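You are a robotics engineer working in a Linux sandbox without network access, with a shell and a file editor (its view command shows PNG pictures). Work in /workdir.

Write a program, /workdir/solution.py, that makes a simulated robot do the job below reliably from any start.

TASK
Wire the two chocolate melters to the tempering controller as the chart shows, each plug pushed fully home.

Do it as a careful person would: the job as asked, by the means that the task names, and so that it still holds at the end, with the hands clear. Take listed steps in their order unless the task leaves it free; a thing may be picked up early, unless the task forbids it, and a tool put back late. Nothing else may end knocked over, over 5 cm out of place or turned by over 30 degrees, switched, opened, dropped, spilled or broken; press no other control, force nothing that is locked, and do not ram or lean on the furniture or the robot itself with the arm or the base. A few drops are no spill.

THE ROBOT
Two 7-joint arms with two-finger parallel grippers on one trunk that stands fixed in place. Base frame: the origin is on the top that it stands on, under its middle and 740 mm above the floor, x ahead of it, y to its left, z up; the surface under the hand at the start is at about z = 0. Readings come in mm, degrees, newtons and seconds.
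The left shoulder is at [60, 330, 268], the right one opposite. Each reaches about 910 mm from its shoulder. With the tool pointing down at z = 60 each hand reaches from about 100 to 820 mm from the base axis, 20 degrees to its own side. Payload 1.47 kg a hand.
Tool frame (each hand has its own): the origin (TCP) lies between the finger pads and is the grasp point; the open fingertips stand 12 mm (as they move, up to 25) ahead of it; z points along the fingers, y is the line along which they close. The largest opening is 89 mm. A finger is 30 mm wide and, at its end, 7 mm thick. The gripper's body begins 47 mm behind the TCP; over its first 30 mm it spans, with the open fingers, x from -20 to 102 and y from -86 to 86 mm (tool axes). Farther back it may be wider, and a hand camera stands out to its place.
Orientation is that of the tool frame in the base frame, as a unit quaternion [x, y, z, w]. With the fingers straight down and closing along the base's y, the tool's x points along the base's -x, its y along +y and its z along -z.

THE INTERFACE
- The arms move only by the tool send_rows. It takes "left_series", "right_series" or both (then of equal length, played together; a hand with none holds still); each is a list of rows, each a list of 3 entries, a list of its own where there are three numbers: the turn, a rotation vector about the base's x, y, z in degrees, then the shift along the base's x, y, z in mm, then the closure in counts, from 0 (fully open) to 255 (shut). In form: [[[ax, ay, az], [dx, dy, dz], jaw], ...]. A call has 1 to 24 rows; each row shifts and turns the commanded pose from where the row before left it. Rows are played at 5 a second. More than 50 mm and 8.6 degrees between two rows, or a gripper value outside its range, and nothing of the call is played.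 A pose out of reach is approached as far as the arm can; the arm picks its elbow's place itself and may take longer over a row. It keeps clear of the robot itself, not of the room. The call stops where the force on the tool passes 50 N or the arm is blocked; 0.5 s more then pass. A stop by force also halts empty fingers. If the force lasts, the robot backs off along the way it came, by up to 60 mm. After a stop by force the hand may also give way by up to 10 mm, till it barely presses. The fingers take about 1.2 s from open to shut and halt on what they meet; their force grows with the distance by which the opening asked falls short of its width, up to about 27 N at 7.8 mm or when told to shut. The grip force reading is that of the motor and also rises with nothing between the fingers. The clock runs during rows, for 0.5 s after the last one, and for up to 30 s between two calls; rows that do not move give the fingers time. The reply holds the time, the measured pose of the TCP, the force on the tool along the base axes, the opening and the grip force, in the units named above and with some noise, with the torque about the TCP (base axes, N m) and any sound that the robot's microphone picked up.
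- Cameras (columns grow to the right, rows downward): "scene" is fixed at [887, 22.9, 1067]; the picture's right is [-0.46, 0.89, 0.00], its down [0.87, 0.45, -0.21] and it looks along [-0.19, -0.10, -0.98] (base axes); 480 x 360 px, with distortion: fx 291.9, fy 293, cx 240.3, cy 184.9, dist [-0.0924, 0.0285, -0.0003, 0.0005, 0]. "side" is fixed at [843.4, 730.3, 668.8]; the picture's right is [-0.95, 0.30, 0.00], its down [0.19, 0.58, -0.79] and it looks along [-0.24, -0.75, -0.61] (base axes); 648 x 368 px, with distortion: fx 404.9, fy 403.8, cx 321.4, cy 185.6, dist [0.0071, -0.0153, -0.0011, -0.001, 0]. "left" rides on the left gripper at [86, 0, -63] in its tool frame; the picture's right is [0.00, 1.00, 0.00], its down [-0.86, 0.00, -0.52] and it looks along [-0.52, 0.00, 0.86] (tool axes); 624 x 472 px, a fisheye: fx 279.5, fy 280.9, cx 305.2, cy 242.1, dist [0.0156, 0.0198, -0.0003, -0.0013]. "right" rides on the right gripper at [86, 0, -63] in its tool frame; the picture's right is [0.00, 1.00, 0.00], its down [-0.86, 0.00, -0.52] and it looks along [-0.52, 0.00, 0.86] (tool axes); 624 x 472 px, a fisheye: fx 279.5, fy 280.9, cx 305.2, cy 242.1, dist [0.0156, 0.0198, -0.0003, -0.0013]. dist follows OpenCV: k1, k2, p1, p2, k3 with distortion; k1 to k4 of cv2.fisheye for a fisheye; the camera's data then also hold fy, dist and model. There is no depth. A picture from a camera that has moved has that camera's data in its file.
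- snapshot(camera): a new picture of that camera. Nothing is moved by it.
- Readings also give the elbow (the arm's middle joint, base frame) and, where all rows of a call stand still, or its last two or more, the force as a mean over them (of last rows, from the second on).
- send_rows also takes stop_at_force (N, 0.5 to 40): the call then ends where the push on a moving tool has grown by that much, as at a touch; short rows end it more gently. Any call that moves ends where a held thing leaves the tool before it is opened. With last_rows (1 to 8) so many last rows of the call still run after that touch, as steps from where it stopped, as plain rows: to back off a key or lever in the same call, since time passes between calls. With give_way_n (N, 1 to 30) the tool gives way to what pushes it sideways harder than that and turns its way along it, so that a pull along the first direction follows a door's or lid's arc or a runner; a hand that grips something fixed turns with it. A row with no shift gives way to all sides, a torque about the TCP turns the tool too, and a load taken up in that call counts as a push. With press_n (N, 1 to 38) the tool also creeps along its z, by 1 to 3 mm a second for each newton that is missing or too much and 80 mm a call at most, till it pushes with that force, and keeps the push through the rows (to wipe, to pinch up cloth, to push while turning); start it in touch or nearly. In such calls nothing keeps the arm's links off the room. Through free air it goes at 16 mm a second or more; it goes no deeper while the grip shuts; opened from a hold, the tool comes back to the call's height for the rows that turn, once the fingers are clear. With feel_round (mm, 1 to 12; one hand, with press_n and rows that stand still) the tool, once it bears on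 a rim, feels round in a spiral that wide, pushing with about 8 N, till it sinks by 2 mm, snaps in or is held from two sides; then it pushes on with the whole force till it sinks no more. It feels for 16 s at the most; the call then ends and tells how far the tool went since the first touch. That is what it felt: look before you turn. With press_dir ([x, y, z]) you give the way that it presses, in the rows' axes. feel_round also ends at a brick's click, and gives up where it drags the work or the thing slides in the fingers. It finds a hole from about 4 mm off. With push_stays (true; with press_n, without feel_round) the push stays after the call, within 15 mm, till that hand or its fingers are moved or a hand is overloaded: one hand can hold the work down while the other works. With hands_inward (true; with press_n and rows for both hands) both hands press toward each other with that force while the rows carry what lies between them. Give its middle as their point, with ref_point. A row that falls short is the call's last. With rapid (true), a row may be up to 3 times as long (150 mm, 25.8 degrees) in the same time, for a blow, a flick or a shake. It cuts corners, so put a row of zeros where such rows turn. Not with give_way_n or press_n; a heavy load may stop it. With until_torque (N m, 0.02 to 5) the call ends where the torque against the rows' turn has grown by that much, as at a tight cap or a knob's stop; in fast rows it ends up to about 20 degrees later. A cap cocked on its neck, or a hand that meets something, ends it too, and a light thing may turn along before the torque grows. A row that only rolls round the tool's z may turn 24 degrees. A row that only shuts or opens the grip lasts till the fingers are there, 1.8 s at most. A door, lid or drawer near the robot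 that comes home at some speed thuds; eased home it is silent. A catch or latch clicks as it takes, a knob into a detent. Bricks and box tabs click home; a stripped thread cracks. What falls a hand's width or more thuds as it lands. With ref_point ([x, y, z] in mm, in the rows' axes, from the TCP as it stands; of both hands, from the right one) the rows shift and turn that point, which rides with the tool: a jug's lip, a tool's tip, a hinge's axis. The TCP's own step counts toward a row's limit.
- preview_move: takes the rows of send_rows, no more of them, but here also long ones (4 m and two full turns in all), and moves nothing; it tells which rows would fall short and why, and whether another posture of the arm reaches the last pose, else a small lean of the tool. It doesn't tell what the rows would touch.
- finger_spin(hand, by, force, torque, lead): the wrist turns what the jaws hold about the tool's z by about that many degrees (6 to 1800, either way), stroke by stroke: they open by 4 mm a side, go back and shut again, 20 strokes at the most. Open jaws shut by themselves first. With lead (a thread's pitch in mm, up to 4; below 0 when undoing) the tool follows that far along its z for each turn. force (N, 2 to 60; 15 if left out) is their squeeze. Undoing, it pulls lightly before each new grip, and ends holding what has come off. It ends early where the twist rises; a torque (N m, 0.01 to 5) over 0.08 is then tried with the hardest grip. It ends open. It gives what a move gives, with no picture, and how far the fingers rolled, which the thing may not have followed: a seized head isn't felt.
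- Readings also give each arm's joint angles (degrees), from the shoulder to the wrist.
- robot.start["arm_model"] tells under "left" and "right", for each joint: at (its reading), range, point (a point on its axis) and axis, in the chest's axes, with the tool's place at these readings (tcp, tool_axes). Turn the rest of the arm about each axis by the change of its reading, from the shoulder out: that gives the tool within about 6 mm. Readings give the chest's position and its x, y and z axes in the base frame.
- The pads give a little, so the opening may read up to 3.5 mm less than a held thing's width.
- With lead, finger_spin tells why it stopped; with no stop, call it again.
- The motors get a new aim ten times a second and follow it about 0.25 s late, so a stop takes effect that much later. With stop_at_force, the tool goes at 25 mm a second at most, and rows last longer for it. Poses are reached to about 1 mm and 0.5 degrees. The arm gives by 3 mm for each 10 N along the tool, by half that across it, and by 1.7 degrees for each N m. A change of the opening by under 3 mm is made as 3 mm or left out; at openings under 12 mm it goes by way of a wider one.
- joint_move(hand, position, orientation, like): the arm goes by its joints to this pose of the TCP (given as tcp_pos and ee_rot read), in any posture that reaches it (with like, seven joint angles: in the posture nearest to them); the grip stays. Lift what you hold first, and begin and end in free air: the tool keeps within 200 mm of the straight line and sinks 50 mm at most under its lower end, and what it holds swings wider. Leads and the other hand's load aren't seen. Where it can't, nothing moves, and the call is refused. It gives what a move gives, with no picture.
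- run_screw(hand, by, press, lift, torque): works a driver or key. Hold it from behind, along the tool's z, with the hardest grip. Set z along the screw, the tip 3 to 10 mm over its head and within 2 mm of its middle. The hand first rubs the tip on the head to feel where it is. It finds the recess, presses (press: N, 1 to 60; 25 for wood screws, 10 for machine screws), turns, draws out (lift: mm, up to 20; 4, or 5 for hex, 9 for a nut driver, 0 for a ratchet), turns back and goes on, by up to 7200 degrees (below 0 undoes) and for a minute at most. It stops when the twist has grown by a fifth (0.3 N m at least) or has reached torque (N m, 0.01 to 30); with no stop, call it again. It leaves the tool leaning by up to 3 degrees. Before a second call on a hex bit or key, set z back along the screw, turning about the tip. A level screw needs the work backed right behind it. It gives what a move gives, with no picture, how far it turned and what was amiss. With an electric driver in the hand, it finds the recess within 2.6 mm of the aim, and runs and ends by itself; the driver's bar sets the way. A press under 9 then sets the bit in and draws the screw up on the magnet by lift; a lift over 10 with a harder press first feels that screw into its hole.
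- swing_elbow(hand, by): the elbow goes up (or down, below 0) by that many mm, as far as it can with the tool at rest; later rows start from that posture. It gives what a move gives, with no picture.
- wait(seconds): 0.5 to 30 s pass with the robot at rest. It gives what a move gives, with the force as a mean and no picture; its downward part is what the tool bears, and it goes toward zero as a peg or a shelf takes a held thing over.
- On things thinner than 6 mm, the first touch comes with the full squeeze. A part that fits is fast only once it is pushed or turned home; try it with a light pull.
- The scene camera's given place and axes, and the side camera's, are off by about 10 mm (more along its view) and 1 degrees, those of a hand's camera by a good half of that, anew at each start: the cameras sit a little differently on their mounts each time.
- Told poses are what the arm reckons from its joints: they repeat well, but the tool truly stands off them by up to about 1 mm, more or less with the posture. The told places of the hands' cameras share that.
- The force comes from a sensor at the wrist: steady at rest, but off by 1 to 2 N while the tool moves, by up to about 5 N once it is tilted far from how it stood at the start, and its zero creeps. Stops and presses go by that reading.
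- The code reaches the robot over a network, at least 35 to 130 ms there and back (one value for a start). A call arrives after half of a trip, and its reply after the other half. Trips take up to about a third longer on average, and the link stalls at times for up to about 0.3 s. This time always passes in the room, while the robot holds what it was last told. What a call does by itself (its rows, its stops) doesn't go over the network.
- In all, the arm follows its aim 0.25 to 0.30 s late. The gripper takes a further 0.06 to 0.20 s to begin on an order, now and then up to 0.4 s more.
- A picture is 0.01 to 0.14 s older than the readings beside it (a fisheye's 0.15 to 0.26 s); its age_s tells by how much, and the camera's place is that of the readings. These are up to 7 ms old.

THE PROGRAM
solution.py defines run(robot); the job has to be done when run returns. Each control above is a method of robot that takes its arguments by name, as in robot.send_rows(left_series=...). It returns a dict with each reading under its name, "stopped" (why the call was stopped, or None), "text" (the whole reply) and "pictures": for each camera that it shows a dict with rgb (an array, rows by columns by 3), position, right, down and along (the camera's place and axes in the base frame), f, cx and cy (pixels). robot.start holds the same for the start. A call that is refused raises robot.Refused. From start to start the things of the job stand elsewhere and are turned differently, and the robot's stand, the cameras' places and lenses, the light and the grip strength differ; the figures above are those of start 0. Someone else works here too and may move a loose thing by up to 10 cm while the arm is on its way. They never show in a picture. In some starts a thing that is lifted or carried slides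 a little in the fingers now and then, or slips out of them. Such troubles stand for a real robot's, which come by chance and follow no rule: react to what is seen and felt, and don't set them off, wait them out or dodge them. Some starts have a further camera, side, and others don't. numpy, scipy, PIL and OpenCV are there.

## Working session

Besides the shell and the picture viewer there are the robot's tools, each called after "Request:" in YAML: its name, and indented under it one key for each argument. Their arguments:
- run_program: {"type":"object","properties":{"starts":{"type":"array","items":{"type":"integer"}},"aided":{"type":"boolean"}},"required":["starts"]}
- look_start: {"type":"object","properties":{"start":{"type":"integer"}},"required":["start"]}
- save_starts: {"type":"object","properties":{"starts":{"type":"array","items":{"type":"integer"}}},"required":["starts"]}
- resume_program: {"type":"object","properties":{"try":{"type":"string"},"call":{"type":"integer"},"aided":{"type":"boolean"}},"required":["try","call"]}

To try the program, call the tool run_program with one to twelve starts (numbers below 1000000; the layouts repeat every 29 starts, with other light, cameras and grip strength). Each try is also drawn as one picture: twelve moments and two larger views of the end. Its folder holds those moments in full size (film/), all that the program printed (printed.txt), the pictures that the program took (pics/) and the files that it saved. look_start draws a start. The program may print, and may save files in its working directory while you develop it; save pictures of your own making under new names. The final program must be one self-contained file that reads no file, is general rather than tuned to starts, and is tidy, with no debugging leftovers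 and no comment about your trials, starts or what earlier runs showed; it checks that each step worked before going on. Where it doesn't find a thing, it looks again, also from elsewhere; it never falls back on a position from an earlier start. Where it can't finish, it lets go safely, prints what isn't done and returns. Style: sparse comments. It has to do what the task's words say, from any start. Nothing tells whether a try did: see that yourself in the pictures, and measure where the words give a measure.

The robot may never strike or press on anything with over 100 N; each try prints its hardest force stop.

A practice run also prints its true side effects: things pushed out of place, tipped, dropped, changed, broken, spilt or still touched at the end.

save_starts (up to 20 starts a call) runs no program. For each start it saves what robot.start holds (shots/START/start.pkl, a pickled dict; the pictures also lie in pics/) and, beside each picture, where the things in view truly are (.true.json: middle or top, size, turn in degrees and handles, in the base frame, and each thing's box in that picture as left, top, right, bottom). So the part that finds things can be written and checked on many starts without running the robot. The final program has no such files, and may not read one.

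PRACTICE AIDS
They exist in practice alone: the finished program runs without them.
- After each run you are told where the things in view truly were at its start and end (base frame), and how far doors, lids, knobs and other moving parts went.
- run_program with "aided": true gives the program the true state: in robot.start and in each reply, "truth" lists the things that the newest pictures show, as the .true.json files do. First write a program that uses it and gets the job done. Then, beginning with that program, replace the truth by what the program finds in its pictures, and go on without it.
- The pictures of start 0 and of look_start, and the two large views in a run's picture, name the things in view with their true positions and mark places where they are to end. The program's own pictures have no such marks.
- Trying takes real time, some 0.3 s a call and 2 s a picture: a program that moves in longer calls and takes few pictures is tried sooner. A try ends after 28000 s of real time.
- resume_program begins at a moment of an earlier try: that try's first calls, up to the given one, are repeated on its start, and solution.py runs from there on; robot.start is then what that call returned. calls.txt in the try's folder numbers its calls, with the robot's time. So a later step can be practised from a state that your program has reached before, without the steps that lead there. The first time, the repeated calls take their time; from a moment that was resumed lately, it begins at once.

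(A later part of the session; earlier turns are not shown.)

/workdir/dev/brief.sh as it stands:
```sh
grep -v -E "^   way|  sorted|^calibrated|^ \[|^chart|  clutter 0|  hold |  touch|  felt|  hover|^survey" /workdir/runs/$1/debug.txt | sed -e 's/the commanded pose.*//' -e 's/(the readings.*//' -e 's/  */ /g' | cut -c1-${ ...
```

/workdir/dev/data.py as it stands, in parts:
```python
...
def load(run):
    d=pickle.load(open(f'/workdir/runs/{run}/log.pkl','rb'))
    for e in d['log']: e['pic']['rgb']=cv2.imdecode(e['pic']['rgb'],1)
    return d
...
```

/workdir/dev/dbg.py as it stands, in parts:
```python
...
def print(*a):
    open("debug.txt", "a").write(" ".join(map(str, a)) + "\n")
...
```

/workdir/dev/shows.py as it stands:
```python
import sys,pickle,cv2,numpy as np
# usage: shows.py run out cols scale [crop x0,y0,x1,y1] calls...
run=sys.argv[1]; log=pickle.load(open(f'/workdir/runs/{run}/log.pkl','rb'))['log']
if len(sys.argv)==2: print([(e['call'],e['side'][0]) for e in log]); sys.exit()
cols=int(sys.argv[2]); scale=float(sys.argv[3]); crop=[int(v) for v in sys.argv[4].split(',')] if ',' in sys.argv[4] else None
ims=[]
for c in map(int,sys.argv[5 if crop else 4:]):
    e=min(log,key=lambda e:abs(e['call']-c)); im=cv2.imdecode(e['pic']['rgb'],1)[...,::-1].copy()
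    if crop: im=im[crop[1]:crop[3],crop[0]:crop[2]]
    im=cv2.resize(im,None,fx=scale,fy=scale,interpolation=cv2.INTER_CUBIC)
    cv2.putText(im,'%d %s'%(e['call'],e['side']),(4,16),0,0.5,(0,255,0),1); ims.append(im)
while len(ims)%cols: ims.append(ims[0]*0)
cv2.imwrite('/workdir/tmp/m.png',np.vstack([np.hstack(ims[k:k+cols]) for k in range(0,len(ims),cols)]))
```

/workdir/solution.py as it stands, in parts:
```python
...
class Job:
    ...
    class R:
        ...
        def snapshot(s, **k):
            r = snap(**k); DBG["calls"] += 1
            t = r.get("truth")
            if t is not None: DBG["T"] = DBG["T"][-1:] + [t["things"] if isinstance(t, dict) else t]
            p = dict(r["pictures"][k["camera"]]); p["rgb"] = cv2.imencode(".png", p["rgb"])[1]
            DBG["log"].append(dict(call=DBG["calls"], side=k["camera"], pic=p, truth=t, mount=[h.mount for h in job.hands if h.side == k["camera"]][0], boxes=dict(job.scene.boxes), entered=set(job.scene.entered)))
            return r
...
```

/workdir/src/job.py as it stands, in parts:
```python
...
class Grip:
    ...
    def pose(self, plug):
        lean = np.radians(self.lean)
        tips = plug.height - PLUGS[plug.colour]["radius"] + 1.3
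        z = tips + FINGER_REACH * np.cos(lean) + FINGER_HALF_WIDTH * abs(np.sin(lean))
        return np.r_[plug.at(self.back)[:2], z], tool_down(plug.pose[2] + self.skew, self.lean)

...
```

View /workdir/tmp/m.png

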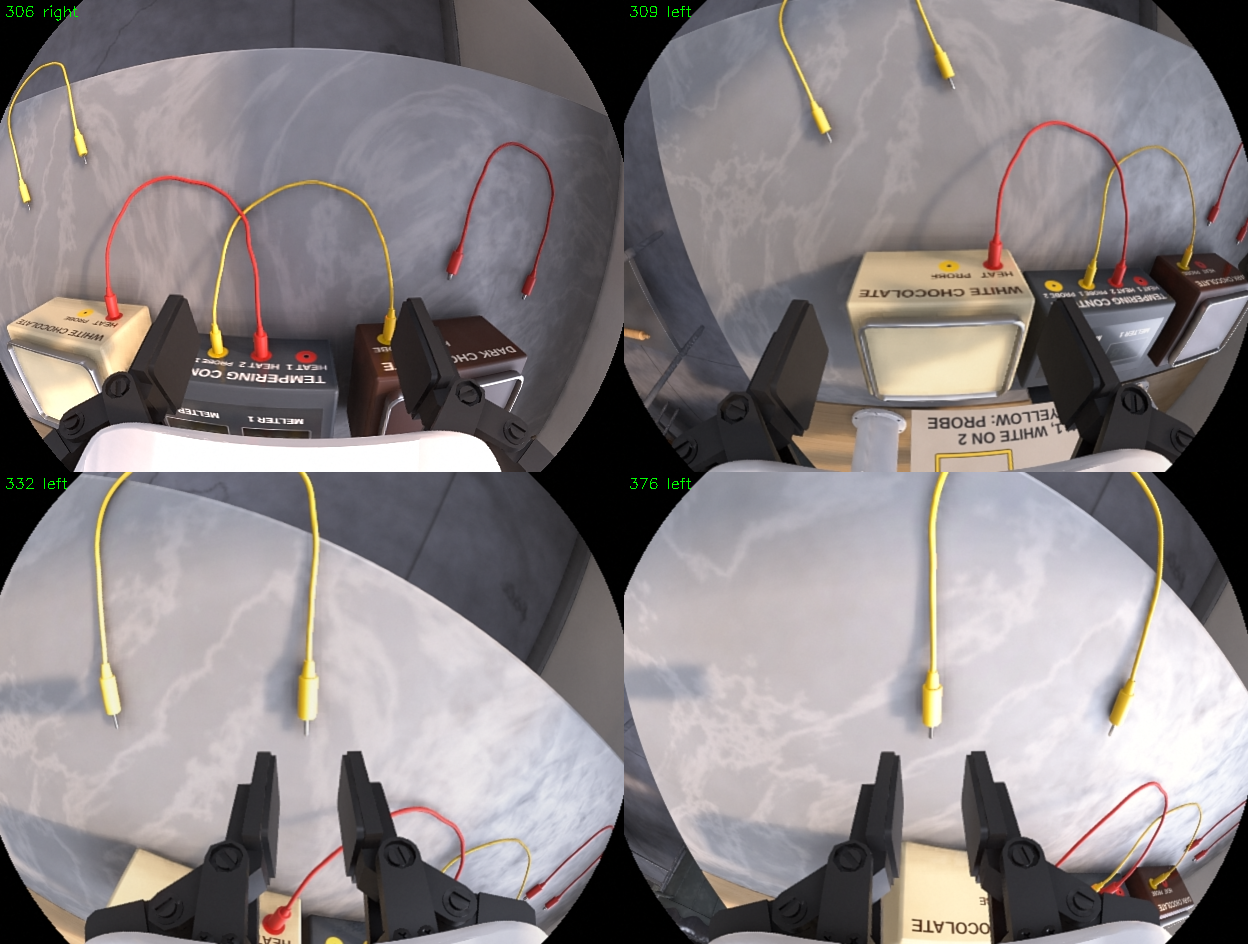

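```bash
cd /workdir && cat > dev/tr.sh <<'EOF'
awk -v a=$2 -v b=$3 '{t=substr($4,2)+0} t>=a && t<=b' /workdir/runs/$1/trace.txt | sed -e 's/q\[[^]]*\]//' -e 's/the commanded pose.*//' -e 's/(the readings.*//' -e 's/send_rows/sr/' -e 's/joint_move/jm/' -e 's/{}  \[\]//' -e 's/stop_at_force/saf/' -e 's/the force on the tool //' -e 's/ by as much as was asked//' -e 's/\([0-9]\)\.[0-9]\([],]\)\(.*F\)/\1\2\3/' -e 's/, / /g' | cut -c1-150; echo
EOF
bash dev/tr.sh 015_start34 722 752; bash dev/tr.sh 015_start38 728 762;  bash dev/tr.sh 015_start40 715 742; python3 dev/shows.py 015_start34 | grep -o "(3[5-9][0-9][^)]*)\|(4[0-3][0-9][^)]*)" | tr '\n' ' '; echo; python3 dev/shows.py 015_start38 | grep -o "(3[7-9][0-9][^)]*)\|(4[0-5][0-9][^)]*)" | tr '\n' ' '; echo; python3 dev/shows.py 015_start40 | grep -o "(3[7-9][0-9][^)]*)\|(4[0-5][0-9][^)]*)" | tr '\n' ' '
```

```text
402 sr left t724 [591 -79.2 57.8] F[0.3 -0.3 1.9] w58.1  
403 sr left t726 [586 -93.7 30.5] F[0.5 0.0 1.7] w58.1  {'saf': 6}  []
404 sr left t727 [587 -94.0 33.1] F[1.1 -0.6 4.1] w15.2  
405 sr left t728 [587 -94.0 33.1] F[1.0 -0.4 4.2] w15.2  
406 sr left t733 [599 -57.0 96.6] F[0.1 -0.2 1.3] w14.7  {'saf': 8}  []
407 sr left t734 [600 -56.9 96.8] F[0.2 -0.1 1.3] w14.7  
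408 sr left t735 [600 -55.7 100.2] F[0.2 0.1 1.3] w14.7  {'saf': 8}  []
409 sr left t740 [625 32.2 103.5] F[-1.6 -3.0 0.1] w14.7  {'saf': 8} stopped in row 11 (left hand): changed; 
410 sr left t743 [626 33.6 36.6] F[-1.2 -1.0 1.8] w14.7  {'saf': 5}  []
411 sr left t744 [625 33.4 36.7] F[-1.3 -1.4 2.1] w29.7  
412 sr left t747 [617 25.2 178.5] F[-9.4 -12.0 -16.0] w27.9  
413 sr left t749 [617 25.7 178.9] F[0.5 0.1 1.1] w88.9  
414 jm left t751 [631 77.2 207.0] F[0.2 0.1 0.7] w88.4  
415 jm left t752 [639 136.0 232.0] F[-0.1 0.0 1.1] w88.9  

415 sr right t728 [597 -128.6 26.3] F[-0.7 0.8 -0.2] w25.3  {'saf': 6}  []
416 sr right t730 [597 -129.0 26.4] F[-1.0 0.6 -0.2] w12.3  
417 sr right t730 [597 -129.0 26.4] F[-1.0 0.6 -0.1] w12.3  
418 sr right t734 [598 -125.4 105.5] F[-1.0 0.7 -3.0] w12.3  {'saf': 8}  []
419 sr right t736 [600 -87.3 98.3] F[-0.5 -0.7 -1.0] w12.3  {'saf': 8}  []
420 sr right t740 [599 -87.3 27.9] F[-0.5 0.6 0.9] w12.3  {'saf': 4}  []
421 sr right t741 [599 -87.3 27.9] F[-0.4 0.7 0.7] w30.0  
422 sr right t743 [597 -90.7 182.4] F[-4.1 -2.8 -10.5] w29.3  
423 sr right t746 [594 -94.9 174.7] F[-3.2 -3.8 -10.0] w86.5  
424 jm left t748 [554 458.5 401.9] F[-0.3 0.2 0.2] w88.7  
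425 jm left t750 [588 413.0 376.1] F[0.4 0.2 -0.4] w88.7  
426 jm left t752 [629 318.4 254.3] F[0.3 -0.3 0.2] w88.7  
429 jm right t754 [618 -157.4 234.0] F[-9.8 5.2 -25.7] w86.1  
432 jm right t761 [623 -302.9 199.3] F[-6.0 19.6 -25.0] w88.7  

413 sr right t716 [629 17.0 28.2] F[-0.7 -0.6 1.1] w25.2  {'saf': 6}  []
414 sr right t718 [629 16.5 26.6] F[0.2 -0.3 -1.3] w12.4  
415 sr right t718 [629 16.6 26.7] F[0.0 -0.3 -1.3] w12.4  
416 sr right t722 [631 19.9 106.6] F[-0.9 -0.3 -2.3] w12.4  {'saf': 8}  []
417 sr right t726 [599 62.1 95.6] F[-1.1 -3.4 -1.9] w12.4  {'saf': 8} stopped in row 7 (right hand): changed; 
418 sr right t728 [600 60.9 46.8] F[-1.9 -3.6 0.2] w12.4  {'saf': 5} stopped in row 12 (right hand): changed; 
419 sr right t731 [600 59.9 47.3] F[-0.7 -2.5 -0.9] w30.0  
420 sr right t733 [595 54.7 171.8] F[-8.9 -13.3 -18.0] w28.3  
421 sr right t738 [596 50.6 165.1] F[-9.4 -19.0 -18.4] w84.0  
422 jm left t741 [639 209.6 255.7] F[-0.8 0.4 -0.3] w88.4  

(391, 'l') (394, 'r') (401, 'l') (418, 'l') (421, 'r') (427, 'l') (433, 'l') 
(389, 'l') (392, 'r') (395, 'r') (399, 'l') (407, 'r') (413, 'r') (428, 'l') (431, 'r') (434, 'r') (438, 'l') (442, 'l') (445, 'r') (448, 'r') (451, 'l') 
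(395, 'l') (398, 'r') (405, 'r') (411, 'r') (424, 'l') (427, 'r') (430, 'r') (433, 'l') (436, 'l') (439, 'r') (442, 'r') (445, 'l') (453, 'r') (458, 'l') 
```

```bash
cd /workdir && cat > dev/shows.py <<'EOF'
import sys,pickle,cv2,numpy as np
# usage: shows.py run | shows.py cols scale crop run:call,call run:call
def L(run): return pickle.load(open(f'/workdir/runs/{run}/log.pkl','rb'))['log']
if len(sys.argv)==2: print(' '.join('%d%s'%(e['call'],e['side'][0]) for e in L(sys.argv[1]))); sys.exit()
cols=int(sys.argv[1]); scale=float(sys.argv[2]); crop=[int(v) for v in sys.argv[3].split(',')] if ',' in sys.argv[3] else None
ims=[]
for a in sys.argv[4:]:
  run,calls=a.split(':'); log=L(run)
  for c in map(int,calls.split(',')):
    e=min(log,key=lambda e:abs(e['call']-c)); im=cv2.imdecode(e['pic']['rgb'],1)[...,::-1].copy()
    if crop: im=im[crop[1]:crop[3],crop[0]:crop[2]]
    im=cv2.resize(im,None,fx=scale,fy=scale,interpolation=cv2.INTER_CUBIC)
    cv2.putText(im,'%s %d %s'%(run[9:],e['call'],e['side']),(4,16),0,0.5,(0,255,0),1); ims.append(im)
while len(ims)%cols: ims.append(ims[0]*0)
cv2.imwrite('/workdir/tmp/m.png',np.vstack([np.hstack(ims[k:k+cols]) for k in range(0,len(ims),cols)]))
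EOF
rm -f tmp/m.png; python3 dev/shows.py 3 1.1 110,40,520,440 015_start38:413,431 015_start34:401 015_start40:411,427,395
```

```text
(no output)
```

View /workdir/tmp/m.png

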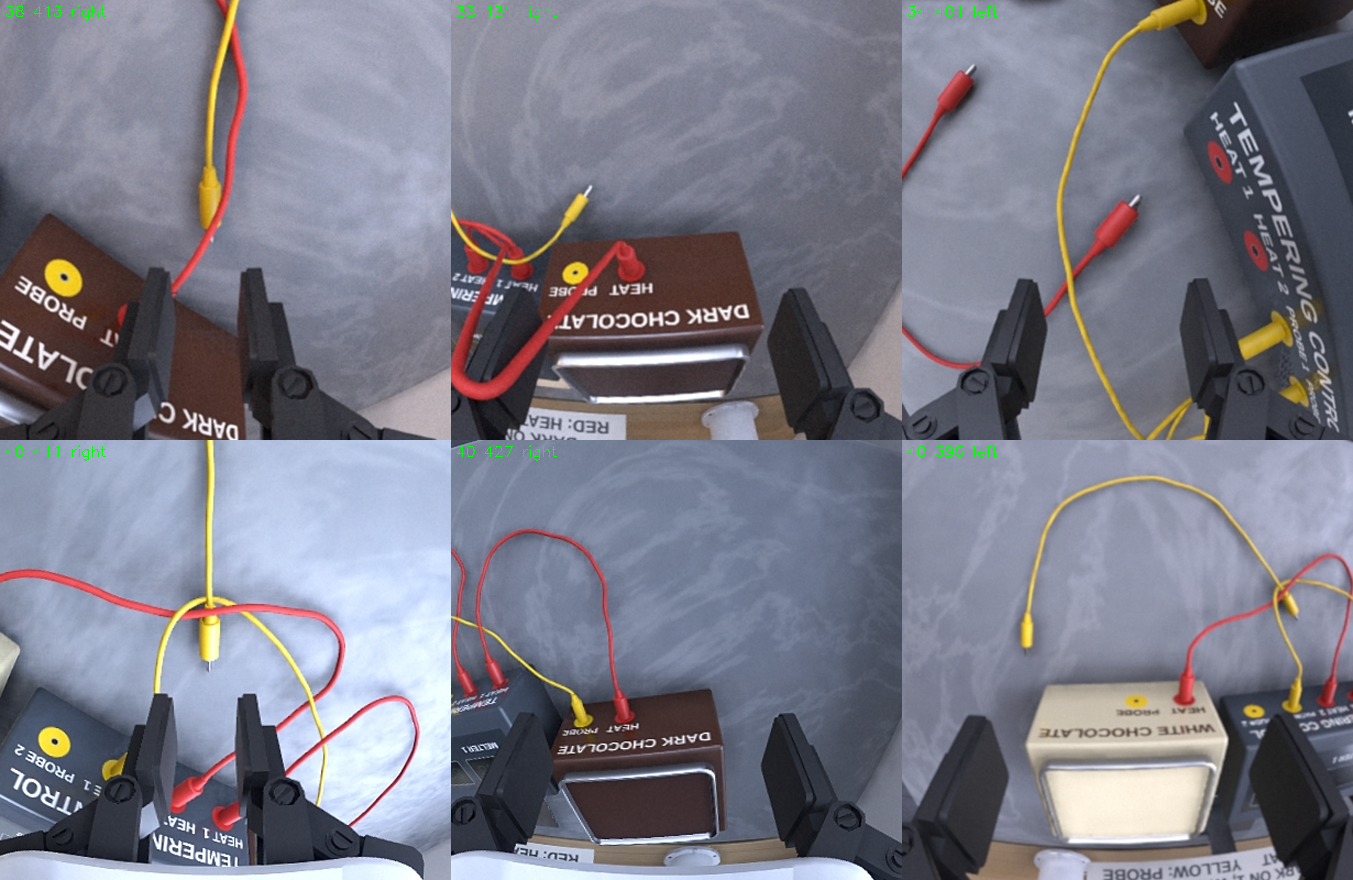

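```bash
cd /workdir && bash dev/tr.sh 015_start38 518 578 | cut -c1-75 | awk 'NR%2==0 || NR<6'; bash dev/tr.sh 015_start37 178 210 | cut -c1-75| awk 'NR%2==0'; for r in runs/01[45]*; do echo -n "$r: "; grep -B1 "heard: snap" $r/trace.txt | grep -v snap | grep -o "F\[[-0-9.]*" | tr -d 'F[' | tr '\n' ' '; echo; done; grep -h "heard" runs/015*/trace.txt | grep -o "heard.*" | sort | uniq -c
```

```text
292 sr right t534 [522 234.6 65.6] F[7.3 6.4 -7.1] w14.8  {'press_n': 6 'fe
293 sr right t535 [522 234.6 65.7] F[6.8 5.3 -6.6] w14.8  
294 sr right t536 [522 234.6 65.7] F[7.0 4.4 -5.5] w14.8  
295 sr right t537 [522 234.5 65.8] F[9.3 6.1 -6.4] w14.8  
296 sr right t538 [522 234.4 65.9] F[9.9 4.1 -3.9] w14.8  
297 sr right t540 [522 234.4 65.9] F[10.7 3.7 -4.0] w14.8  
299 sr right t542 [522 234.3 66.0] F[12.9 4.3 -4.0] w14.8  
301 sr right t544 [522 234.2 66.0] F[13.9 2.8 -3.0] w14.8  
303 sr right t547 [522 234.4 66.3] F[16.2 2.4 -1.4] w14.8  
305 sr right t549 [522 234.2 66.4] F[19.5 4.3 -2.0] w14.8  
307 sr right t552 [522 234.2 66.4] F[20.5 2.8 -0.9] w14.8  
309 sr right t554 [521 234.1 66.5] F[22.9 2.8 -0.5] w14.8  
311 sr right t556 [521 233.9 66.3] F[24.8 3.2 0.3] w14.8  
313 sr right t559 [519 234.2 66.4] F[24.8 2.1 0.4] w14.8  
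315 sr right t561 [518 234.2 66.3] F[25.3 1.4 1.1] w14.8  
317 sr right t564 [517 234.4 66.3] F[25.8 0.8 0.7] w14.8  
319 sr right t566 [513 234.5 66.0] F[26.2 2.1 0.7] w14.8  
321 sr right t568 [513 234.4 66.2] F[28.1 1.4 1.9] w14.8  
323 sr right t571 [513 234.3 66.3] F[30.3 3.1 -0.7] w14.8  
325 sr right t573 [514 237.3 63.1] F[-0.8 -12.1 8.3] w14.8  {'press_n': 3} 
327 sr right t577 [517 242.4 101.6] F[-1.2 0.2 -0.1] w29.6  

106 sr right t181 [581 -3.9 68.4] F[0.6 0.4 -0.9] w12.2  
108 sr right t184 [581 -4.2 68.4] F[4.0 1.3 -1.1] w12.2  
110 sr right t186 [581 -4.3 68.7] F[8.7 2.7 -3.0] w12.2  
112 sr right t188 [581 -4.5 68.8] F[11.7 3.9 -3.1] w12.2  
114 sr right t191 [580 -4.6 68.9] F[14.2 3.4 -2.7] w12.2  
116 sr right t193 [580 -5.0 68.9] F[16.9 2.9 -1.9] w12.2  
118 sr right t196 [580 -5.1 69.0] F[20.4 4.5 -2.3] w12.2  
120 sr right t198 [580 -5.1 69.0] F[22.8 3.8 -1.2] w12.2  
122 sr right t201 [579 -4.9 69.2] F[27.1 4.0 -1.5] w12.2  
124 sr right t203 [579 -5.0 69.3] F[29.9 3.8 -1.0] w12.2  
126 sr right t206 [579 -5.1 69.3] F[32.6 3.5 -0.7] w12.2  
128 sr right t208 [578 -5.0 69.1] F[31.9 1.6 0.9] w12.2  
130 sr right t210 [566 -2.5 64.6] F[14.8 -0.2 2.1] w12.2  
runs/014_start0: 0.1 19.7 8.9 22.3 10.6 26.2 18.9 13.5 
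runs/015_start30: 12.0 23.8 13.5 24.3 12.9 
runs/015_start34: 21.4 22.3 24.6 20.1 
runs/015_start35: 9.0 8.9 8.9 18.0 11.1 13.8 27.2 
runs/015_start36: 25.0 21.5 21.7 14.0 25.1 24.6 25.4 25.3 
runs/015_start37: 31.9 14.3 17.4 18.7 21.0 23.5 17.5 12.5 
runs/015_start38: 10.6 13.0 19.2 8.7 20.3 10.3 
runs/015_start39: 23.7 26.7 20.1 10.3 9.8 14.0 17.6 26.5 
runs/015_start40: 13.0 15.0 14.8 26.6 -0.2 17.5 26.0 
     53 heard: snap']
```

```bash
cd /workdir && sed -n 100,108p runs/015_start37/calls.txt | cut -c1-200; grep -n "feel_round" runs/015_start37/trace.txt | head -2 | cut -c1-150; grep -E "touch|felt|pushed" runs/01[45]*/debug.txt runs/014_start0/printed.txt | sed -e 's/runs.01._start//' -e 's/.debug.txt//' -e 's/.printed.txt//' | awk '{$1=$1} /touch/{printf "\n%s",$0; next} {sub(/^[0-9]*: /,""); printf " | %s",$0}' | head -40
cat > tmp/exp1.py <<'EOF'
import numpy as np
from scipy.spatial.transform import Rotation as Ro
np.set_printoptions(precision=2, suppress=True, linewidth=200)
def run(robot):
    side='right'; out=np.array([1.,0,0]); S=[robot.start]
    def show(tag):
        r=S[0]; R=Ro.from_quat(r[side+'_ee_rot']); e=R.as_euler('ZYX',degrees=True)
        snap='snap' in r['text']
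        print(tag, np.array(r[side+'_tcp_pos']), e.round(1), 'F',r[side+'_wrist_force'],'T',r[side+'_torque'], 'SNAP' if snap else '', (r['stopped'] or '')[:40])
        return snap
    def rows(rs,**k):
        S[0]=robot.send_rows(right_series=[[list(map(float,a)),list(map(float,b)),255] for a,b in rs],**k)
    Z=[([0,0,0],[0,0,0])]
    rows(Z*2); show('start')
    for k in range(4):
        rows([([0,0,0],-2.5*out)]+Z*2)
        if show('push'): return
    tip=[-28,0,-21]
    for name,v in (('pitch+',[0,3,0]),('pitch-',[0,-6,0]),('back',[0,3,0]),('yaw+',[0,0,3]),('yaw-',[0,0,-6]),('back',[0,0,3])):
        rows([(np.array(v)/2,[0,0,0])]*2+Z*2,ref_point=tip)
        if show(name): return
    for name,v in (('down',[0,0,-2]),('down',[0,0,-2]),('right',[0,-3,0]),('right',[0,-3,0])):
        rows([([0,0,0],v)]+Z*2)
        if show(name): return
EOF
cp tmp/exp1.py solution.py
```

```text
100 167.3 s send_rows
101 169.5 s send_rows
102 170.3 s send_rows
103 171.3 s send_rows
104 173.2 s send_rows
105 180.1 s send_rows
106 181.1 s send_rows
107 182.3 s send_rows
108 183.5 s send_rows
69:105 send_rows right t180 [581.6, -3.9, 68.4] F[0.6, 0.1, -0.2] w12.2 q[-14.  49.  51.  98. -26.  44.  41.] {'press_n': 6, 'feel_round': 7} stopped 
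131:179 send_rows left t316 [601.0, 138.9, 66.4] F[-0.2, 0.0, 0.0] w12.2 q[-21.  43.  48. 100. -36.  55.  39.] {'press_n': 6, 'feel_round': 7} stopped

30: touch 9.49 9.50 | felt 5.76 [ 5.8 -0.4 0.3] | pushed True 12.15 2.46 [12.1 2.7 3.6]
30: touch 10.67 9.50 | felt 6.67 [ 6.7 -0.7 0.8] | pushed True 19.30 0.17 [19.3 0.3 3.8]
30: touch 11.93 14.00 | felt 3.62 [ 3.6 -2.9 -0.3] | pushed True 13.60 -1.68 [13.6 1.1 1.6]
30: touch 12.20 14.00 | felt 5.89 [5.9 0.2 1.2] | pushed True 18.89 -0.90 [18.9 0.7 1.2]
30: touch 9.21 9.50 | felt 3.21 [ 3.2 -1.2 -0.1] | pushed True 10.01 -0.19 [10. 3.5 2.5]
34: touch 12.88 14.00 | felt 5.77 [ 5.8 -0.4 1.6] | pushed True 11.35 -1.95 [11.1 2.5 1.5]
34: touch 12.92 14.00 | felt 5.85 [ 5.8 -0.4 1.3] | pushed True 15.70 -0.07 [15.6 1.9 2.1]
34: touch 12.66 14.00 | felt 5.59 [5.6 0.3 2.1] | pushed True 15.26 -0.93 [15.2 1.3 1.8]
34: touch 14.20 14.00 | felt 7.71 [7.7 0.5 2.2] | pushed True 13.20 -2.74 [13.1 1.7 1.9]
35: touch 13.87 14.00 | felt 5.47 [ 5.5 0.1 -0.6] | pushed True 9.00 0.17 [ 9. 0. -0.3]
35: touch 8.89 14.00 | pushed True 9.03 0.37 [ 8.9 -1.6 1.1]
35: touch 8.65 9.50 | felt 5.32 [5.3 0.7 0. ] | pushed True 9.00 0.53 [ 9. -0.1 0.8]
35: touch 10.99 14.00 | felt 3.95 [ 3.9 1.4 -0. ] | pushed True 17.12 -1.66 [17.1 -0.9 -0.1]
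35: touch 7.34 9.50 | felt 2.34 [2.3 2.1 2.6] | pushed True 11.20 -0.56 [11.2 1.2 4.5]
35: touch 9.69 14.00 | pushed True 13.70 -0.21 [13.7 -1.1 1.4]
35: touch 9.74 9.50 | felt 6.41 [6.4 1. 0.7] | pushed True 19.53 -1.06 [19.3 -3. 2.7]
36: touch 10.46 14.00 | felt 4.95 [ 5. -0.4 1.7] | pushed True 21.26 -4.49 [21.2 1.8 1.7]
36: touch 10.04 14.00 | felt 1.74 [1.7 0.1 0.2] | pushed True 17.26 -3.08 [16.8 -4. 1.8]
36: touch 8.64 9.50 | felt 6.42 [ 6.4 -0.1 -1.2]
36: touch 9.62 9.50 | felt 5.64 [5.6 0.1 0.7] | pushed True 16.42 -0.70 [16.4 0.9 1.9]
36: touch 11.00 9.50 | felt 3.04 [ 3. -1.9 1. ] | pushed True 11.34 -0.87 [11.3 1. 1.3]
36: touch 10.51 14.00 | felt 5.33 [5.3 0.1 1. ] | pushed True 19.61 -1.71 [19.6 0.8 1.9]
36: touch 11.98 14.00 | felt 5.09 [ 5.1 0.6 -3.4] | pushed False 24.94 -9.26 [24.6 6.2 7.3]
36: touch 8.49 9.50 | felt 6.39 [ 6.4 -0.3 -0.1]
36: touch 9.43 9.50 | felt 5.71 [ 5.7 -0.5 0.8] | pushed True 19.36 -3.14 [18.8 -4.7 2.8]
36: touch 10.95 9.50 | felt 5.53 [ 5.5 -2. 1.6] | pushed True 20.01 -0.83 [19.6 4.9 4.3]
37: touch 11.60 14.00 | felt 7.90 [ 7.9 -0.6 3.6] | pushed True 17.60 -7.60 [17.6 -0.3 2.1]
37: touch 11.38 14.00 | felt 4.36 [4.4 0.4 0.6] | pushed True 11.37 0.05 [11.3 -1.7 0.8]
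37: touch 9.24 9.50 | felt 4.34 [ 4.3 0. -0.1] | pushed True 14.70 0.04 [14.7 0.2 1.5]
37: touch 10.43 9.50 | felt 5.00 [ 5. -0. 1.8] | pushed True 13.30 0.31 [13.3 0.6 2.6]
37: touch 11.96 14.00 | felt 6.51 [6.5 0.2 0.1] | pushed True 14.19 -0.15 [14.1 1.6 1.6]
37: touch 12.72 14.00 | felt 5.33 [5.3 0.3 0.8] | pushed True 16.30 -1.57 [16.3 -1.3 0.8]
37: touch 9.24 9.50 | felt 4.22 [ 4.2 0.6 -0.5] | pushed True 15.45 0.50 [15.4 -1.4 -0.1]
37: touch 10.02 9.50 | felt 4.92 [ 4.9 0.2 -0.9] | pushed True 12.00 2.12 [12. 0.2 0.9]
38: touch 7.43 9.50 | felt 3.91 [ 3.9 -0.4 0.3] | pushed True 9.18 1.40 [8.7 8.5 4.3]
38: touch 10.27 9.50 | felt 4.50 [4.5 1. 0.4] | pushed True 10.96 1.48 [10.7 3.6 1.5]
38: touch 12.72 14.00 | felt 5.81 [5.8 0.6 0.5] | pushed True 12.30 -0.27 [12.3 0.3 1.6]
38: touch 12.51 14.00 | felt 4.51 [ 4.5 0. -1. ] | pushed True 9.20 0.50 [ 9.2 -0.4 0.9]
38: touch 9.20 9.50 | felt 4.36 [ 4.4 -5.8 2.4] | pushed False 30.25 -5.33 [30.3 3.1 -0.7]
```

Request:
resume_program:
  try: "015_start37"
  call: 105
  aided: true

```text
start 37: the program ran to its end; ended at 199 s after 15 calls; force stops 0; side effects: melt controller is still touched; probe1 lead a is still touched; picture: runs/016_start37/film.png
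truly, at the start (base frame, mm): red heater lead middle [804.0, -103.0, 3.0]; red plug middle [679.0, -158.0, 8.0], turned 81.0 degrees; red plug middle [702.0, -10.0, 8.0], turned 80.0 degrees; yellow probe lead middle [761.0, 286.0, 2.0]; yellow plug middle [651.0, 200.0, 6.0], turned 96.0 degrees; yellow plug middle [636.0, 349.0, 6.0], turned 96.0 degrees; red heater lead middle [763.0, -307.0, 3.0]; red plug middle [647.0, -380.0, 8.0], turned 89.0 degrees; red plug middle [649.0, -230.0, 8.0], turned 89.0 degrees; yellow probe lead middle [795.0, 42.0, 3.0]; yellow plug middle [723.0, -96.0, 6.0], turned 124.0 degrees; yellow plug middle [666.0, 64.0, 6.0], turned 122.0 degrees; wiring chart middle [291.0, -15.0, 190.0], turned 94.0 degrees; brown melter middle [484.0, -303.0, 65.0], turned 95.0 degrees; tempering controller middle [480.0, -75.0, 52.0], turned 90.0 degrees; cream melter middle [493.0, 156.0, 65.0], turned 87.0 degrees
truly, at the end (base frame, mm): red heater lead middle [804.0, -103.0, 3.0]; red plug middle [679.0, -158.0, 8.0], turned 81.0 degrees; red plug middle [702.0, -8.0, 8.0], turned 79.0 degrees; yellow probe lead middle [680.0, 138.0, 16.0]; yellow plug middle [571.0, 2.0, 50.0], turned 90.0 degrees; yellow plug middle [639.0, 338.0, 6.0], turned 27.0 degrees; red heater lead middle [763.0, -307.0, 3.0]; red plug middle [647.0, -380.0, 8.0], turned 89.0 degrees; red plug middle [649.0, -230.0, 8.0], turned 89.0 degrees; yellow probe lead middle [795.0, 42.0, 3.0]; yellow plug middle [723.0, -96.0, 6.0], turned 124.0 degrees; yellow plug middle [666.0, 64.0, 6.0], turned 122.0 degrees; tempering controller middle [480.0, -75.0, 52.0], turned 90.0 degrees; wiring chart middle [291.0, -15.0, 190.0], turned 94.0 degrees; cream melter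 middle [493.0, 156.0, 65.0], turned 87.0 degrees; brown melter middle [484.0, -303.0, 65.0], turned 95.0 degrees
start [581.6  -3.9  68.6] [   1.2    2.1 -161.6] F [0.4, 0.2, -0.6] T [0.01, -0.02, 0.01]  
push [581.4  -4.2  68.7] [   0.8    2.  -161.3] F [3.8, 1.7, -2.4] T [0.02, -0.16, -0.07]  
push [581.3  -4.6  68.9] [   0.4    1.5 -161.4] F [8.4, 2.6, -4.1] T [0.06, -0.3, -0.13]  
push [581.1  -4.8  69.1] [   0.2    1.1 -161.1] F [12.2, 4.7, -5.1] T [0.08, -0.41, -0.22]  
push [580.9  -5.   69.3] [  -0.     0.7 -161.1] F [15.6, 6.1, -6.3] T [0.09, -0.51, -0.28]  
pitch+ [581.7  -4.6  67.6] [   0.3    3.8 -161.2] F [15.6, 5.6, -5.9] T [0.04, -0.48, -0.27]  
pitch- [579.4  -5.1  69.8] [  -0.4   -1.7 -160.8] F [16.7, 6.9, -7.7] T [0.14, -0.3, -0.39]  
back [580.   -5.1  68.7] [  -0.1    0.5 -160.9] F [16.9, 7.2, -8.2] T [0.08, -0.58, -0.32]  
yaw+ [580.3  -3.4  69. ] [   2.8    0.5 -161. ] F [16.1, 7.1, -6.9] T [0.14, -0.54, -0.33]  
yaw- [579.8  -6.   68.6] [  -2.6    1.1 -161.1] F [16.8, 5.9, -6.7] T [0.03, -0.33, -0.04]  
back [579.8  -4.5  68.8] [  -0.     0.6 -161.1] F [16.5, 6.1, -6.8] T [0.11, -0.52, -0.33]  
down [579.8  -4.5  68.7] [   0.2    0.7 -161.1] F [15.0, 4.9, -3.2] T [0.11, -0.39, -0.25]  
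down [579.9  -4.4  68.7] [   0.3    0.9 -161.1] F [13.6, 3.6, 0.4] T [0.1, -0.25, -0.19]  
right [579.8  -4.6  68.7] [   0.2    0.8 -160.8] F [15.6, 8.7, -1.7] T [0.17, -0.32, -0.28]  
right [579.8  -4.7  68.7] [   0.2    0.7 -160.5] F [17.4, 13.8, -3.7] T [0.24, -0.35, -0.36]
```

```bash
cd /workdir && cat > tmp/exp1.py <<'EOF'
import numpy as np, cv2
from scipy.spatial.transform import Rotation as Ro
np.set_printoptions(precision=2, suppress=True, linewidth=200)
def run(robot):
    side='right'; out=np.array([1.,0,0]); S=[robot.start]
    def show(tag):
        r=S[0]; R=Ro.from_quat(r[side+'_ee_rot']); e=R.as_euler('ZYX',degrees=True)
        snap='snap' in r['text']
        print(tag, np.array(r[side+'_tcp_pos']), e.round(1), 'F',r[side+'_wrist_force'],'T',r[side+'_torque'], 'SNAP' if snap else '', (r['stopped'] or '')[:40])
        return snap
    def rows(rs,**k):
        S[0]=robot.send_rows(right_series=[[list(map(float,a)),list(map(float,b)),255] for a,b in rs],**k)
    def pic():
        robot.wait(seconds=0.5); r=robot.snapshot(camera='right'); t=r['truth']; t=t['things'] if isinstance(t,dict) else t
        print([{k:v for k,v in x.items() if k!='box'} for x in t if x['name']=='yellow plug' and x['centre'][2]>20])
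    Z=[([0,0,0],[0,0,0])]
    rows(Z*2); show('start'); pic()
    line=np.array([0,-3.3,65.0])
    for k in range(14):
        r=S[0]; F=np.array(r[side+'_wrist_force']); p=np.array(r[side+'_tcp_pos'])
        want=np.clip(1.5*(p-line),-6,6)
        d=0.4*(F-want); d[0]=-2.0
        rows([([0,0,0],d)]+Z*2)
        if show('push'): break
    pic()
EOF
cp tmp/exp1.py solution.py
```

```text
(no output)
```

Request:
resume_program:
  try: "015_start37"
  call: 105
  aided: true

```text
start 37: the program ran to its end; ended at 201 s after 19 calls; force stops 0; side effects: melt controller is still touched; probe1 lead a is still touched; picture: runs/017_start37/film.png
truly, at the start (base frame, mm): red heater lead middle [804.0, -103.0, 3.0]; red plug middle [679.0, -158.0, 8.0], turned 81.0 degrees; red plug middle [702.0, -10.0, 8.0], turned 80.0 degrees; yellow probe lead middle [761.0, 286.0, 2.0]; yellow plug middle [651.0, 200.0, 6.0], turned 96.0 degrees; yellow plug middle [636.0, 349.0, 6.0], turned 96.0 degrees; red heater lead middle [763.0, -307.0, 3.0]; red plug middle [647.0, -380.0, 8.0], turned 89.0 degrees; red plug middle [649.0, -230.0, 8.0], turned 89.0 degrees; yellow probe lead middle [795.0, 42.0, 3.0]; yellow plug middle [723.0, -96.0, 6.0], turned 124.0 degrees; yellow plug middle [666.0, 64.0, 6.0], turned 122.0 degrees; wiring chart middle [291.0, -15.0, 190.0], turned 94.0 degrees; brown melter middle [484.0, -303.0, 65.0], turned 95.0 degrees; tempering controller middle [480.0, -75.0, 52.0], turned 90.0 degrees; cream melter middle [493.0, 156.0, 65.0], turned 87.0 degrees
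truly, at the end (base frame, mm): red heater lead middle [804.0, -103.0, 3.0]; red plug middle [679.0, -158.0, 8.0], turned 81.0 degrees; red plug middle [702.0, -8.0, 8.0], turned 79.0 degrees; yellow probe lead middle [679.0, 139.0, 12.0]; yellow plug middle [562.0, 3.0, 44.0], turned 90.0 degrees; yellow plug middle [638.0, 338.0, 6.0], turned 27.0 degrees; red heater lead middle [763.0, -307.0, 3.0]; red plug middle [647.0, -380.0, 8.0], turned 89.0 degrees; red plug middle [649.0, -230.0, 8.0], turned 89.0 degrees; yellow probe lead middle [795.0, 42.0, 3.0]; yellow plug middle [723.0, -96.0, 6.0], turned 124.0 degrees; yellow plug middle [666.0, 64.0, 6.0], turned 122.0 degrees; tempering controller middle [480.0, -75.0, 52.0], turned 90.0 degrees; wiring chart middle [291.0, -15.0, 190.0], turned 94.0 degrees; cream melter middle [493.0, 156.0, 65.0], turned 87.0 degrees; brown melter middle [484.0, -303.0, 65.0], turned 95.0 degrees
start [581.6  -3.9  68.6] [   1.2    2.1 -161.6] F [0.4, 0.2, -0.6] T [0.01, -0.02, 0.01]  
[{'name': 'yellow plug', 'centre': [572.0, 2.0, 50.0], 'size': [12.0, 12.0, 52.0], 'yaw': 91.0, 'tilt': 79, 'foot_top_z': [37.0, 62.0]}]
push [581.5  -4.1  68.6] [   1.1    1.9 -161.3] F [2.5, 0.3, 1.8] T [0.04, 0.01, -0.01]  
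push [581.4  -4.3  68.6] [   0.8    2.  -161.2] F [4.8, -0.6, 3.7] T [0.01, 0.04, 0.02]  
push [581.4  -4.5  68.4] [   0.6    1.8 -161.1] F [7.1, -0.8, 4.5] T [0.02, 0.01, 0.0]  
push [581.   -4.6  68.4] [   0.4    1.5 -161.2] F [9.5, -0.9, 3.7] T [0.01, -0.07, -0.03]  
push [580.6  -4.6  68.2] [   0.3    1.3 -161.1] F [11.1, -0.2, 3.6] T [0.04, -0.08, -0.04]  
push [580.5  -4.6  68.3] [   0.3    1.3 -161.1] F [14.8, -0.1, 2.9] T [0.04, -0.09, -0.02]  
push [580.4  -4.7  68.3] [   0.1    1.  -161.1] F [17.3, -0.8, 3.5] T [0.05, -0.12, -0.01]  
push [580.3  -4.7  68.4] [   0.     0.9 -161.1] F [19.4, 0.3, 2.6] T [0.04, -0.16, -0.06]  
push [580.2  -4.8  68.4] [  -0.1    0.6 -161.1] F [21.8, -0.2, 3.3] T [0.03, -0.21, -0.05]  
push [580.1  -4.5  68.4] [  -0.2    0.4 -161. ] F [24.1, -0.4, 3.5] T [0.01, -0.3, -0.06]  
push [580.   -4.5  68.4] [  -0.3    0.1 -161. ] F [26.1, -1.5, 4.5] T [0.0, -0.34, -0.07]  
push [579.7  -4.6  68.5] [  -0.6   -0.2 -161. ] F [30.2, 0.3, 2.9] T [0.04, -0.47, -0.1]  
push [579.2  -5.   68.5] [  -0.8   -0.5 -160.9] F [32.5, 0.0, 2.9] T [0.05, -0.6, -0.14]  
push [567.5  -2.1  62.8] [   1.     1.3 -161.8] F [16.1, -4.9, 4.1] T [-0.08, -0.42, 0.01] SNAP 
[{'name': 'yellow plug', 'centre': [562.0, 3.0, 44.0], 'size': [12.0, 12.0, 52.0], 'yaw': 90.0, 'tilt': 92, 'foot_top_z': [35.0, 54.0]}]
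```

```bash
cd /workdir && python3 - <<'EOF'
import pickle,glob,collections,numpy as np
C=collections.defaultdict(list)
for f in sorted(glob.glob('runs/01[45]*/log.pkl')):
    for e in pickle.load(open(f,'rb'))['log'][:60]:
        t=e['truth']; t=t['things'] if isinstance(t,dict) else t
        for x in t or []:
            if 'plug' in x['name'] and x['centre'][2]<20: C[x['name']].append((x.get('tilt'),x['centre'][2]))
for k,v in C.items(): print(k,collections.Counter(v).most_common(12))
EOF
sed -n '/^8[0-9] /p;/^9[0-9] /p;/^10[0-5] /p' runs/015_start37/trace.txt | sed -e 's/q\[[^]]*\]//' | cut -c1-110; bash dev/brief.sh 015_start37 | sed -n 2,8p
```

```text
red plug [((90, 8.0), 1238), ((90, 7.0), 43), ((89, 8.0), 22), ((88, 8.0), 14), ((87, 8.0), 13), ((85, 9.0), 13), ((91, 8.0), 6), ((86, 8.0), 6), ((82, 9.0), 3)]
yellow plug [((90, 6.0), 1181), ((89, 6.0), 29), ((88, 7.0), 10), ((83, 8.0), 10), ((78, 8.0), 3), ((86, 7.0), 3), ((79, 8.0), 3), ((56, 15.0), 2), ((72, 9.0), 1), ((62, 13.0), 1), ((57, 15.0), 1)]
80 joint_move right t126 [659.7, -313.0, 252.9] F[-0.4, -0.1, 0.0] w88.9  {}  []
83 joint_move left t138 [540.7, 355.0, 330.4] F[0.1, -0.4, 0.3] w88.6  {}  []
84 send_rows right t141 [660.0, -314.9, 254.6] F[-0.4, -0.2, 0.2] w24.8  {}  []
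85 joint_move right t142 [647.2, -21.9, 107.0] F[0.0, -0.2, 0.1] w24.8  {}  []
86 send_rows right t143 [647.1, -23.3, 107.0] F[-0.1, -0.2, -0.1] w24.8  {}  []
89 send_rows right t145 [643.4, -20.3, 58.7] F[0.2, -0.1, 0.1] w24.8  {}  []
90 send_rows right t148 [641.5, -21.0, 26.8] F[-0.2, -0.1, 0.0] w24.8  {'stop_at_force': 6}  []
91 send_rows right t149 [641.4, -20.9, 27.8] F[0.2, -0.1, 0.6] w12.2  {}  []
92 send_rows right t150 [641.3, -20.9, 27.7] F[0.2, 0.0, 0.8] w12.2  {}  []
93 send_rows right t154 [645.2, -20.1, 106.7] F[-0.2, -0.1, -0.4] w12.2  {'stop_at_force': 8}  []
94 send_rows right t156 [616.8, -3.3, 109.8] F[0.0, -0.1, -0.4] w12.2  {'stop_at_force': 8}  []
95 send_rows right t158 [597.2, -4.0, 64.5] F[-0.1, 0.0, -0.4] w12.2  {'stop_at_force': 6}  []
96 send_rows left t161 [540.5, 355.0, 330.2] F[-0.1, -0.3, 0.1] w0.0  {}  []
97 joint_move left t163 [435.6, 16.1, 185.0] F[-0.2, -0.4, 0.0] w0.0  {}  []
98 send_rows left t164 [435.5, 15.9, 132.3] F[0.1, -0.5, 0.3] w0.0  {}  []
99 send_rows left t165 [435.8, 16.2, 132.7] F[0.0, -0.4, 0.1] w0.0  {}  []
100 send_rows left t167 [435.6, 16.4, 126.6] F[-0.7, -0.4, 0.7] w0.0  {'stop_at_force': 4} stopped in row 9 (l
101 send_rows left t170 [436.1, 16.4, 126.5] F[-11.1, 6.9, 26.2] w0.0  {'press_n': 25}  []
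102 send_rows right t170 [596.1, -2.7, 65.1] F[-0.2, 0.0, -0.4] w12.2  {}  []
103 send_rows right t171 [596.2, -2.9, 65.0] F[-0.2, 0.0, -0.4] w12.2  {}  []
104 send_rows right t173 [585.3, -2.9, 64.9] F[0.7, 0.1, -0.1] w12.2  {'stop_at_force': 3} stopped in row 6 (r
105 send_rows right t180 [581.6, -3.9, 68.4] F[0.6, 0.1, -0.2] w12.2  {'press_n': 6, 'feel_round': 7} stopped 
== ('controller', 3) 76.20
 grip left 14 3 0 [640.7 198.3 6.4] [620.6 -21. -0.2]
 d0 [ 632. -381. 0.] | c0 [ 634. -231. -1.] | w0 [689. -8. -9.] | c1 [ 665. -157. -8.] | d1 [ 714. -103. 34.] | c2 [657. 58. 32.] | w1 [633. 347. -64.] | c3 [620. -24. 4.] BADerr [-1. 1. 2. 
== ('controller', 3) 127.00
 grip right 23 3 0 [620.1 -24.3 3.5] None
 pushed True 17.60 -7.60 [17.6 -0.3 2.1]
 !! joint_move left 221.4 stopped (right hand): the force on the tool passed its limit at 50 N 
```

```bash
cd /workdir && ls runs/017_start37/pics | tail -6; rm -f tmp/m.png; python3 - <<'EOF'
import cv2,glob,numpy as np
fs=sorted(glob.glob('runs/017_start37/pics/*right.png'))[-2:]
ims=[cv2.resize(cv2.imread(f)[120:400,190:430],None,fx=2.6,fy=2.6,interpolation=cv2.INTER_CUBIC) for f in fs]
cv2.imwrite('tmp/m.png',np.hstack(ims))
EOF
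```

```text
133_right.json
133_right.png
151_right.json
151_right.png
```

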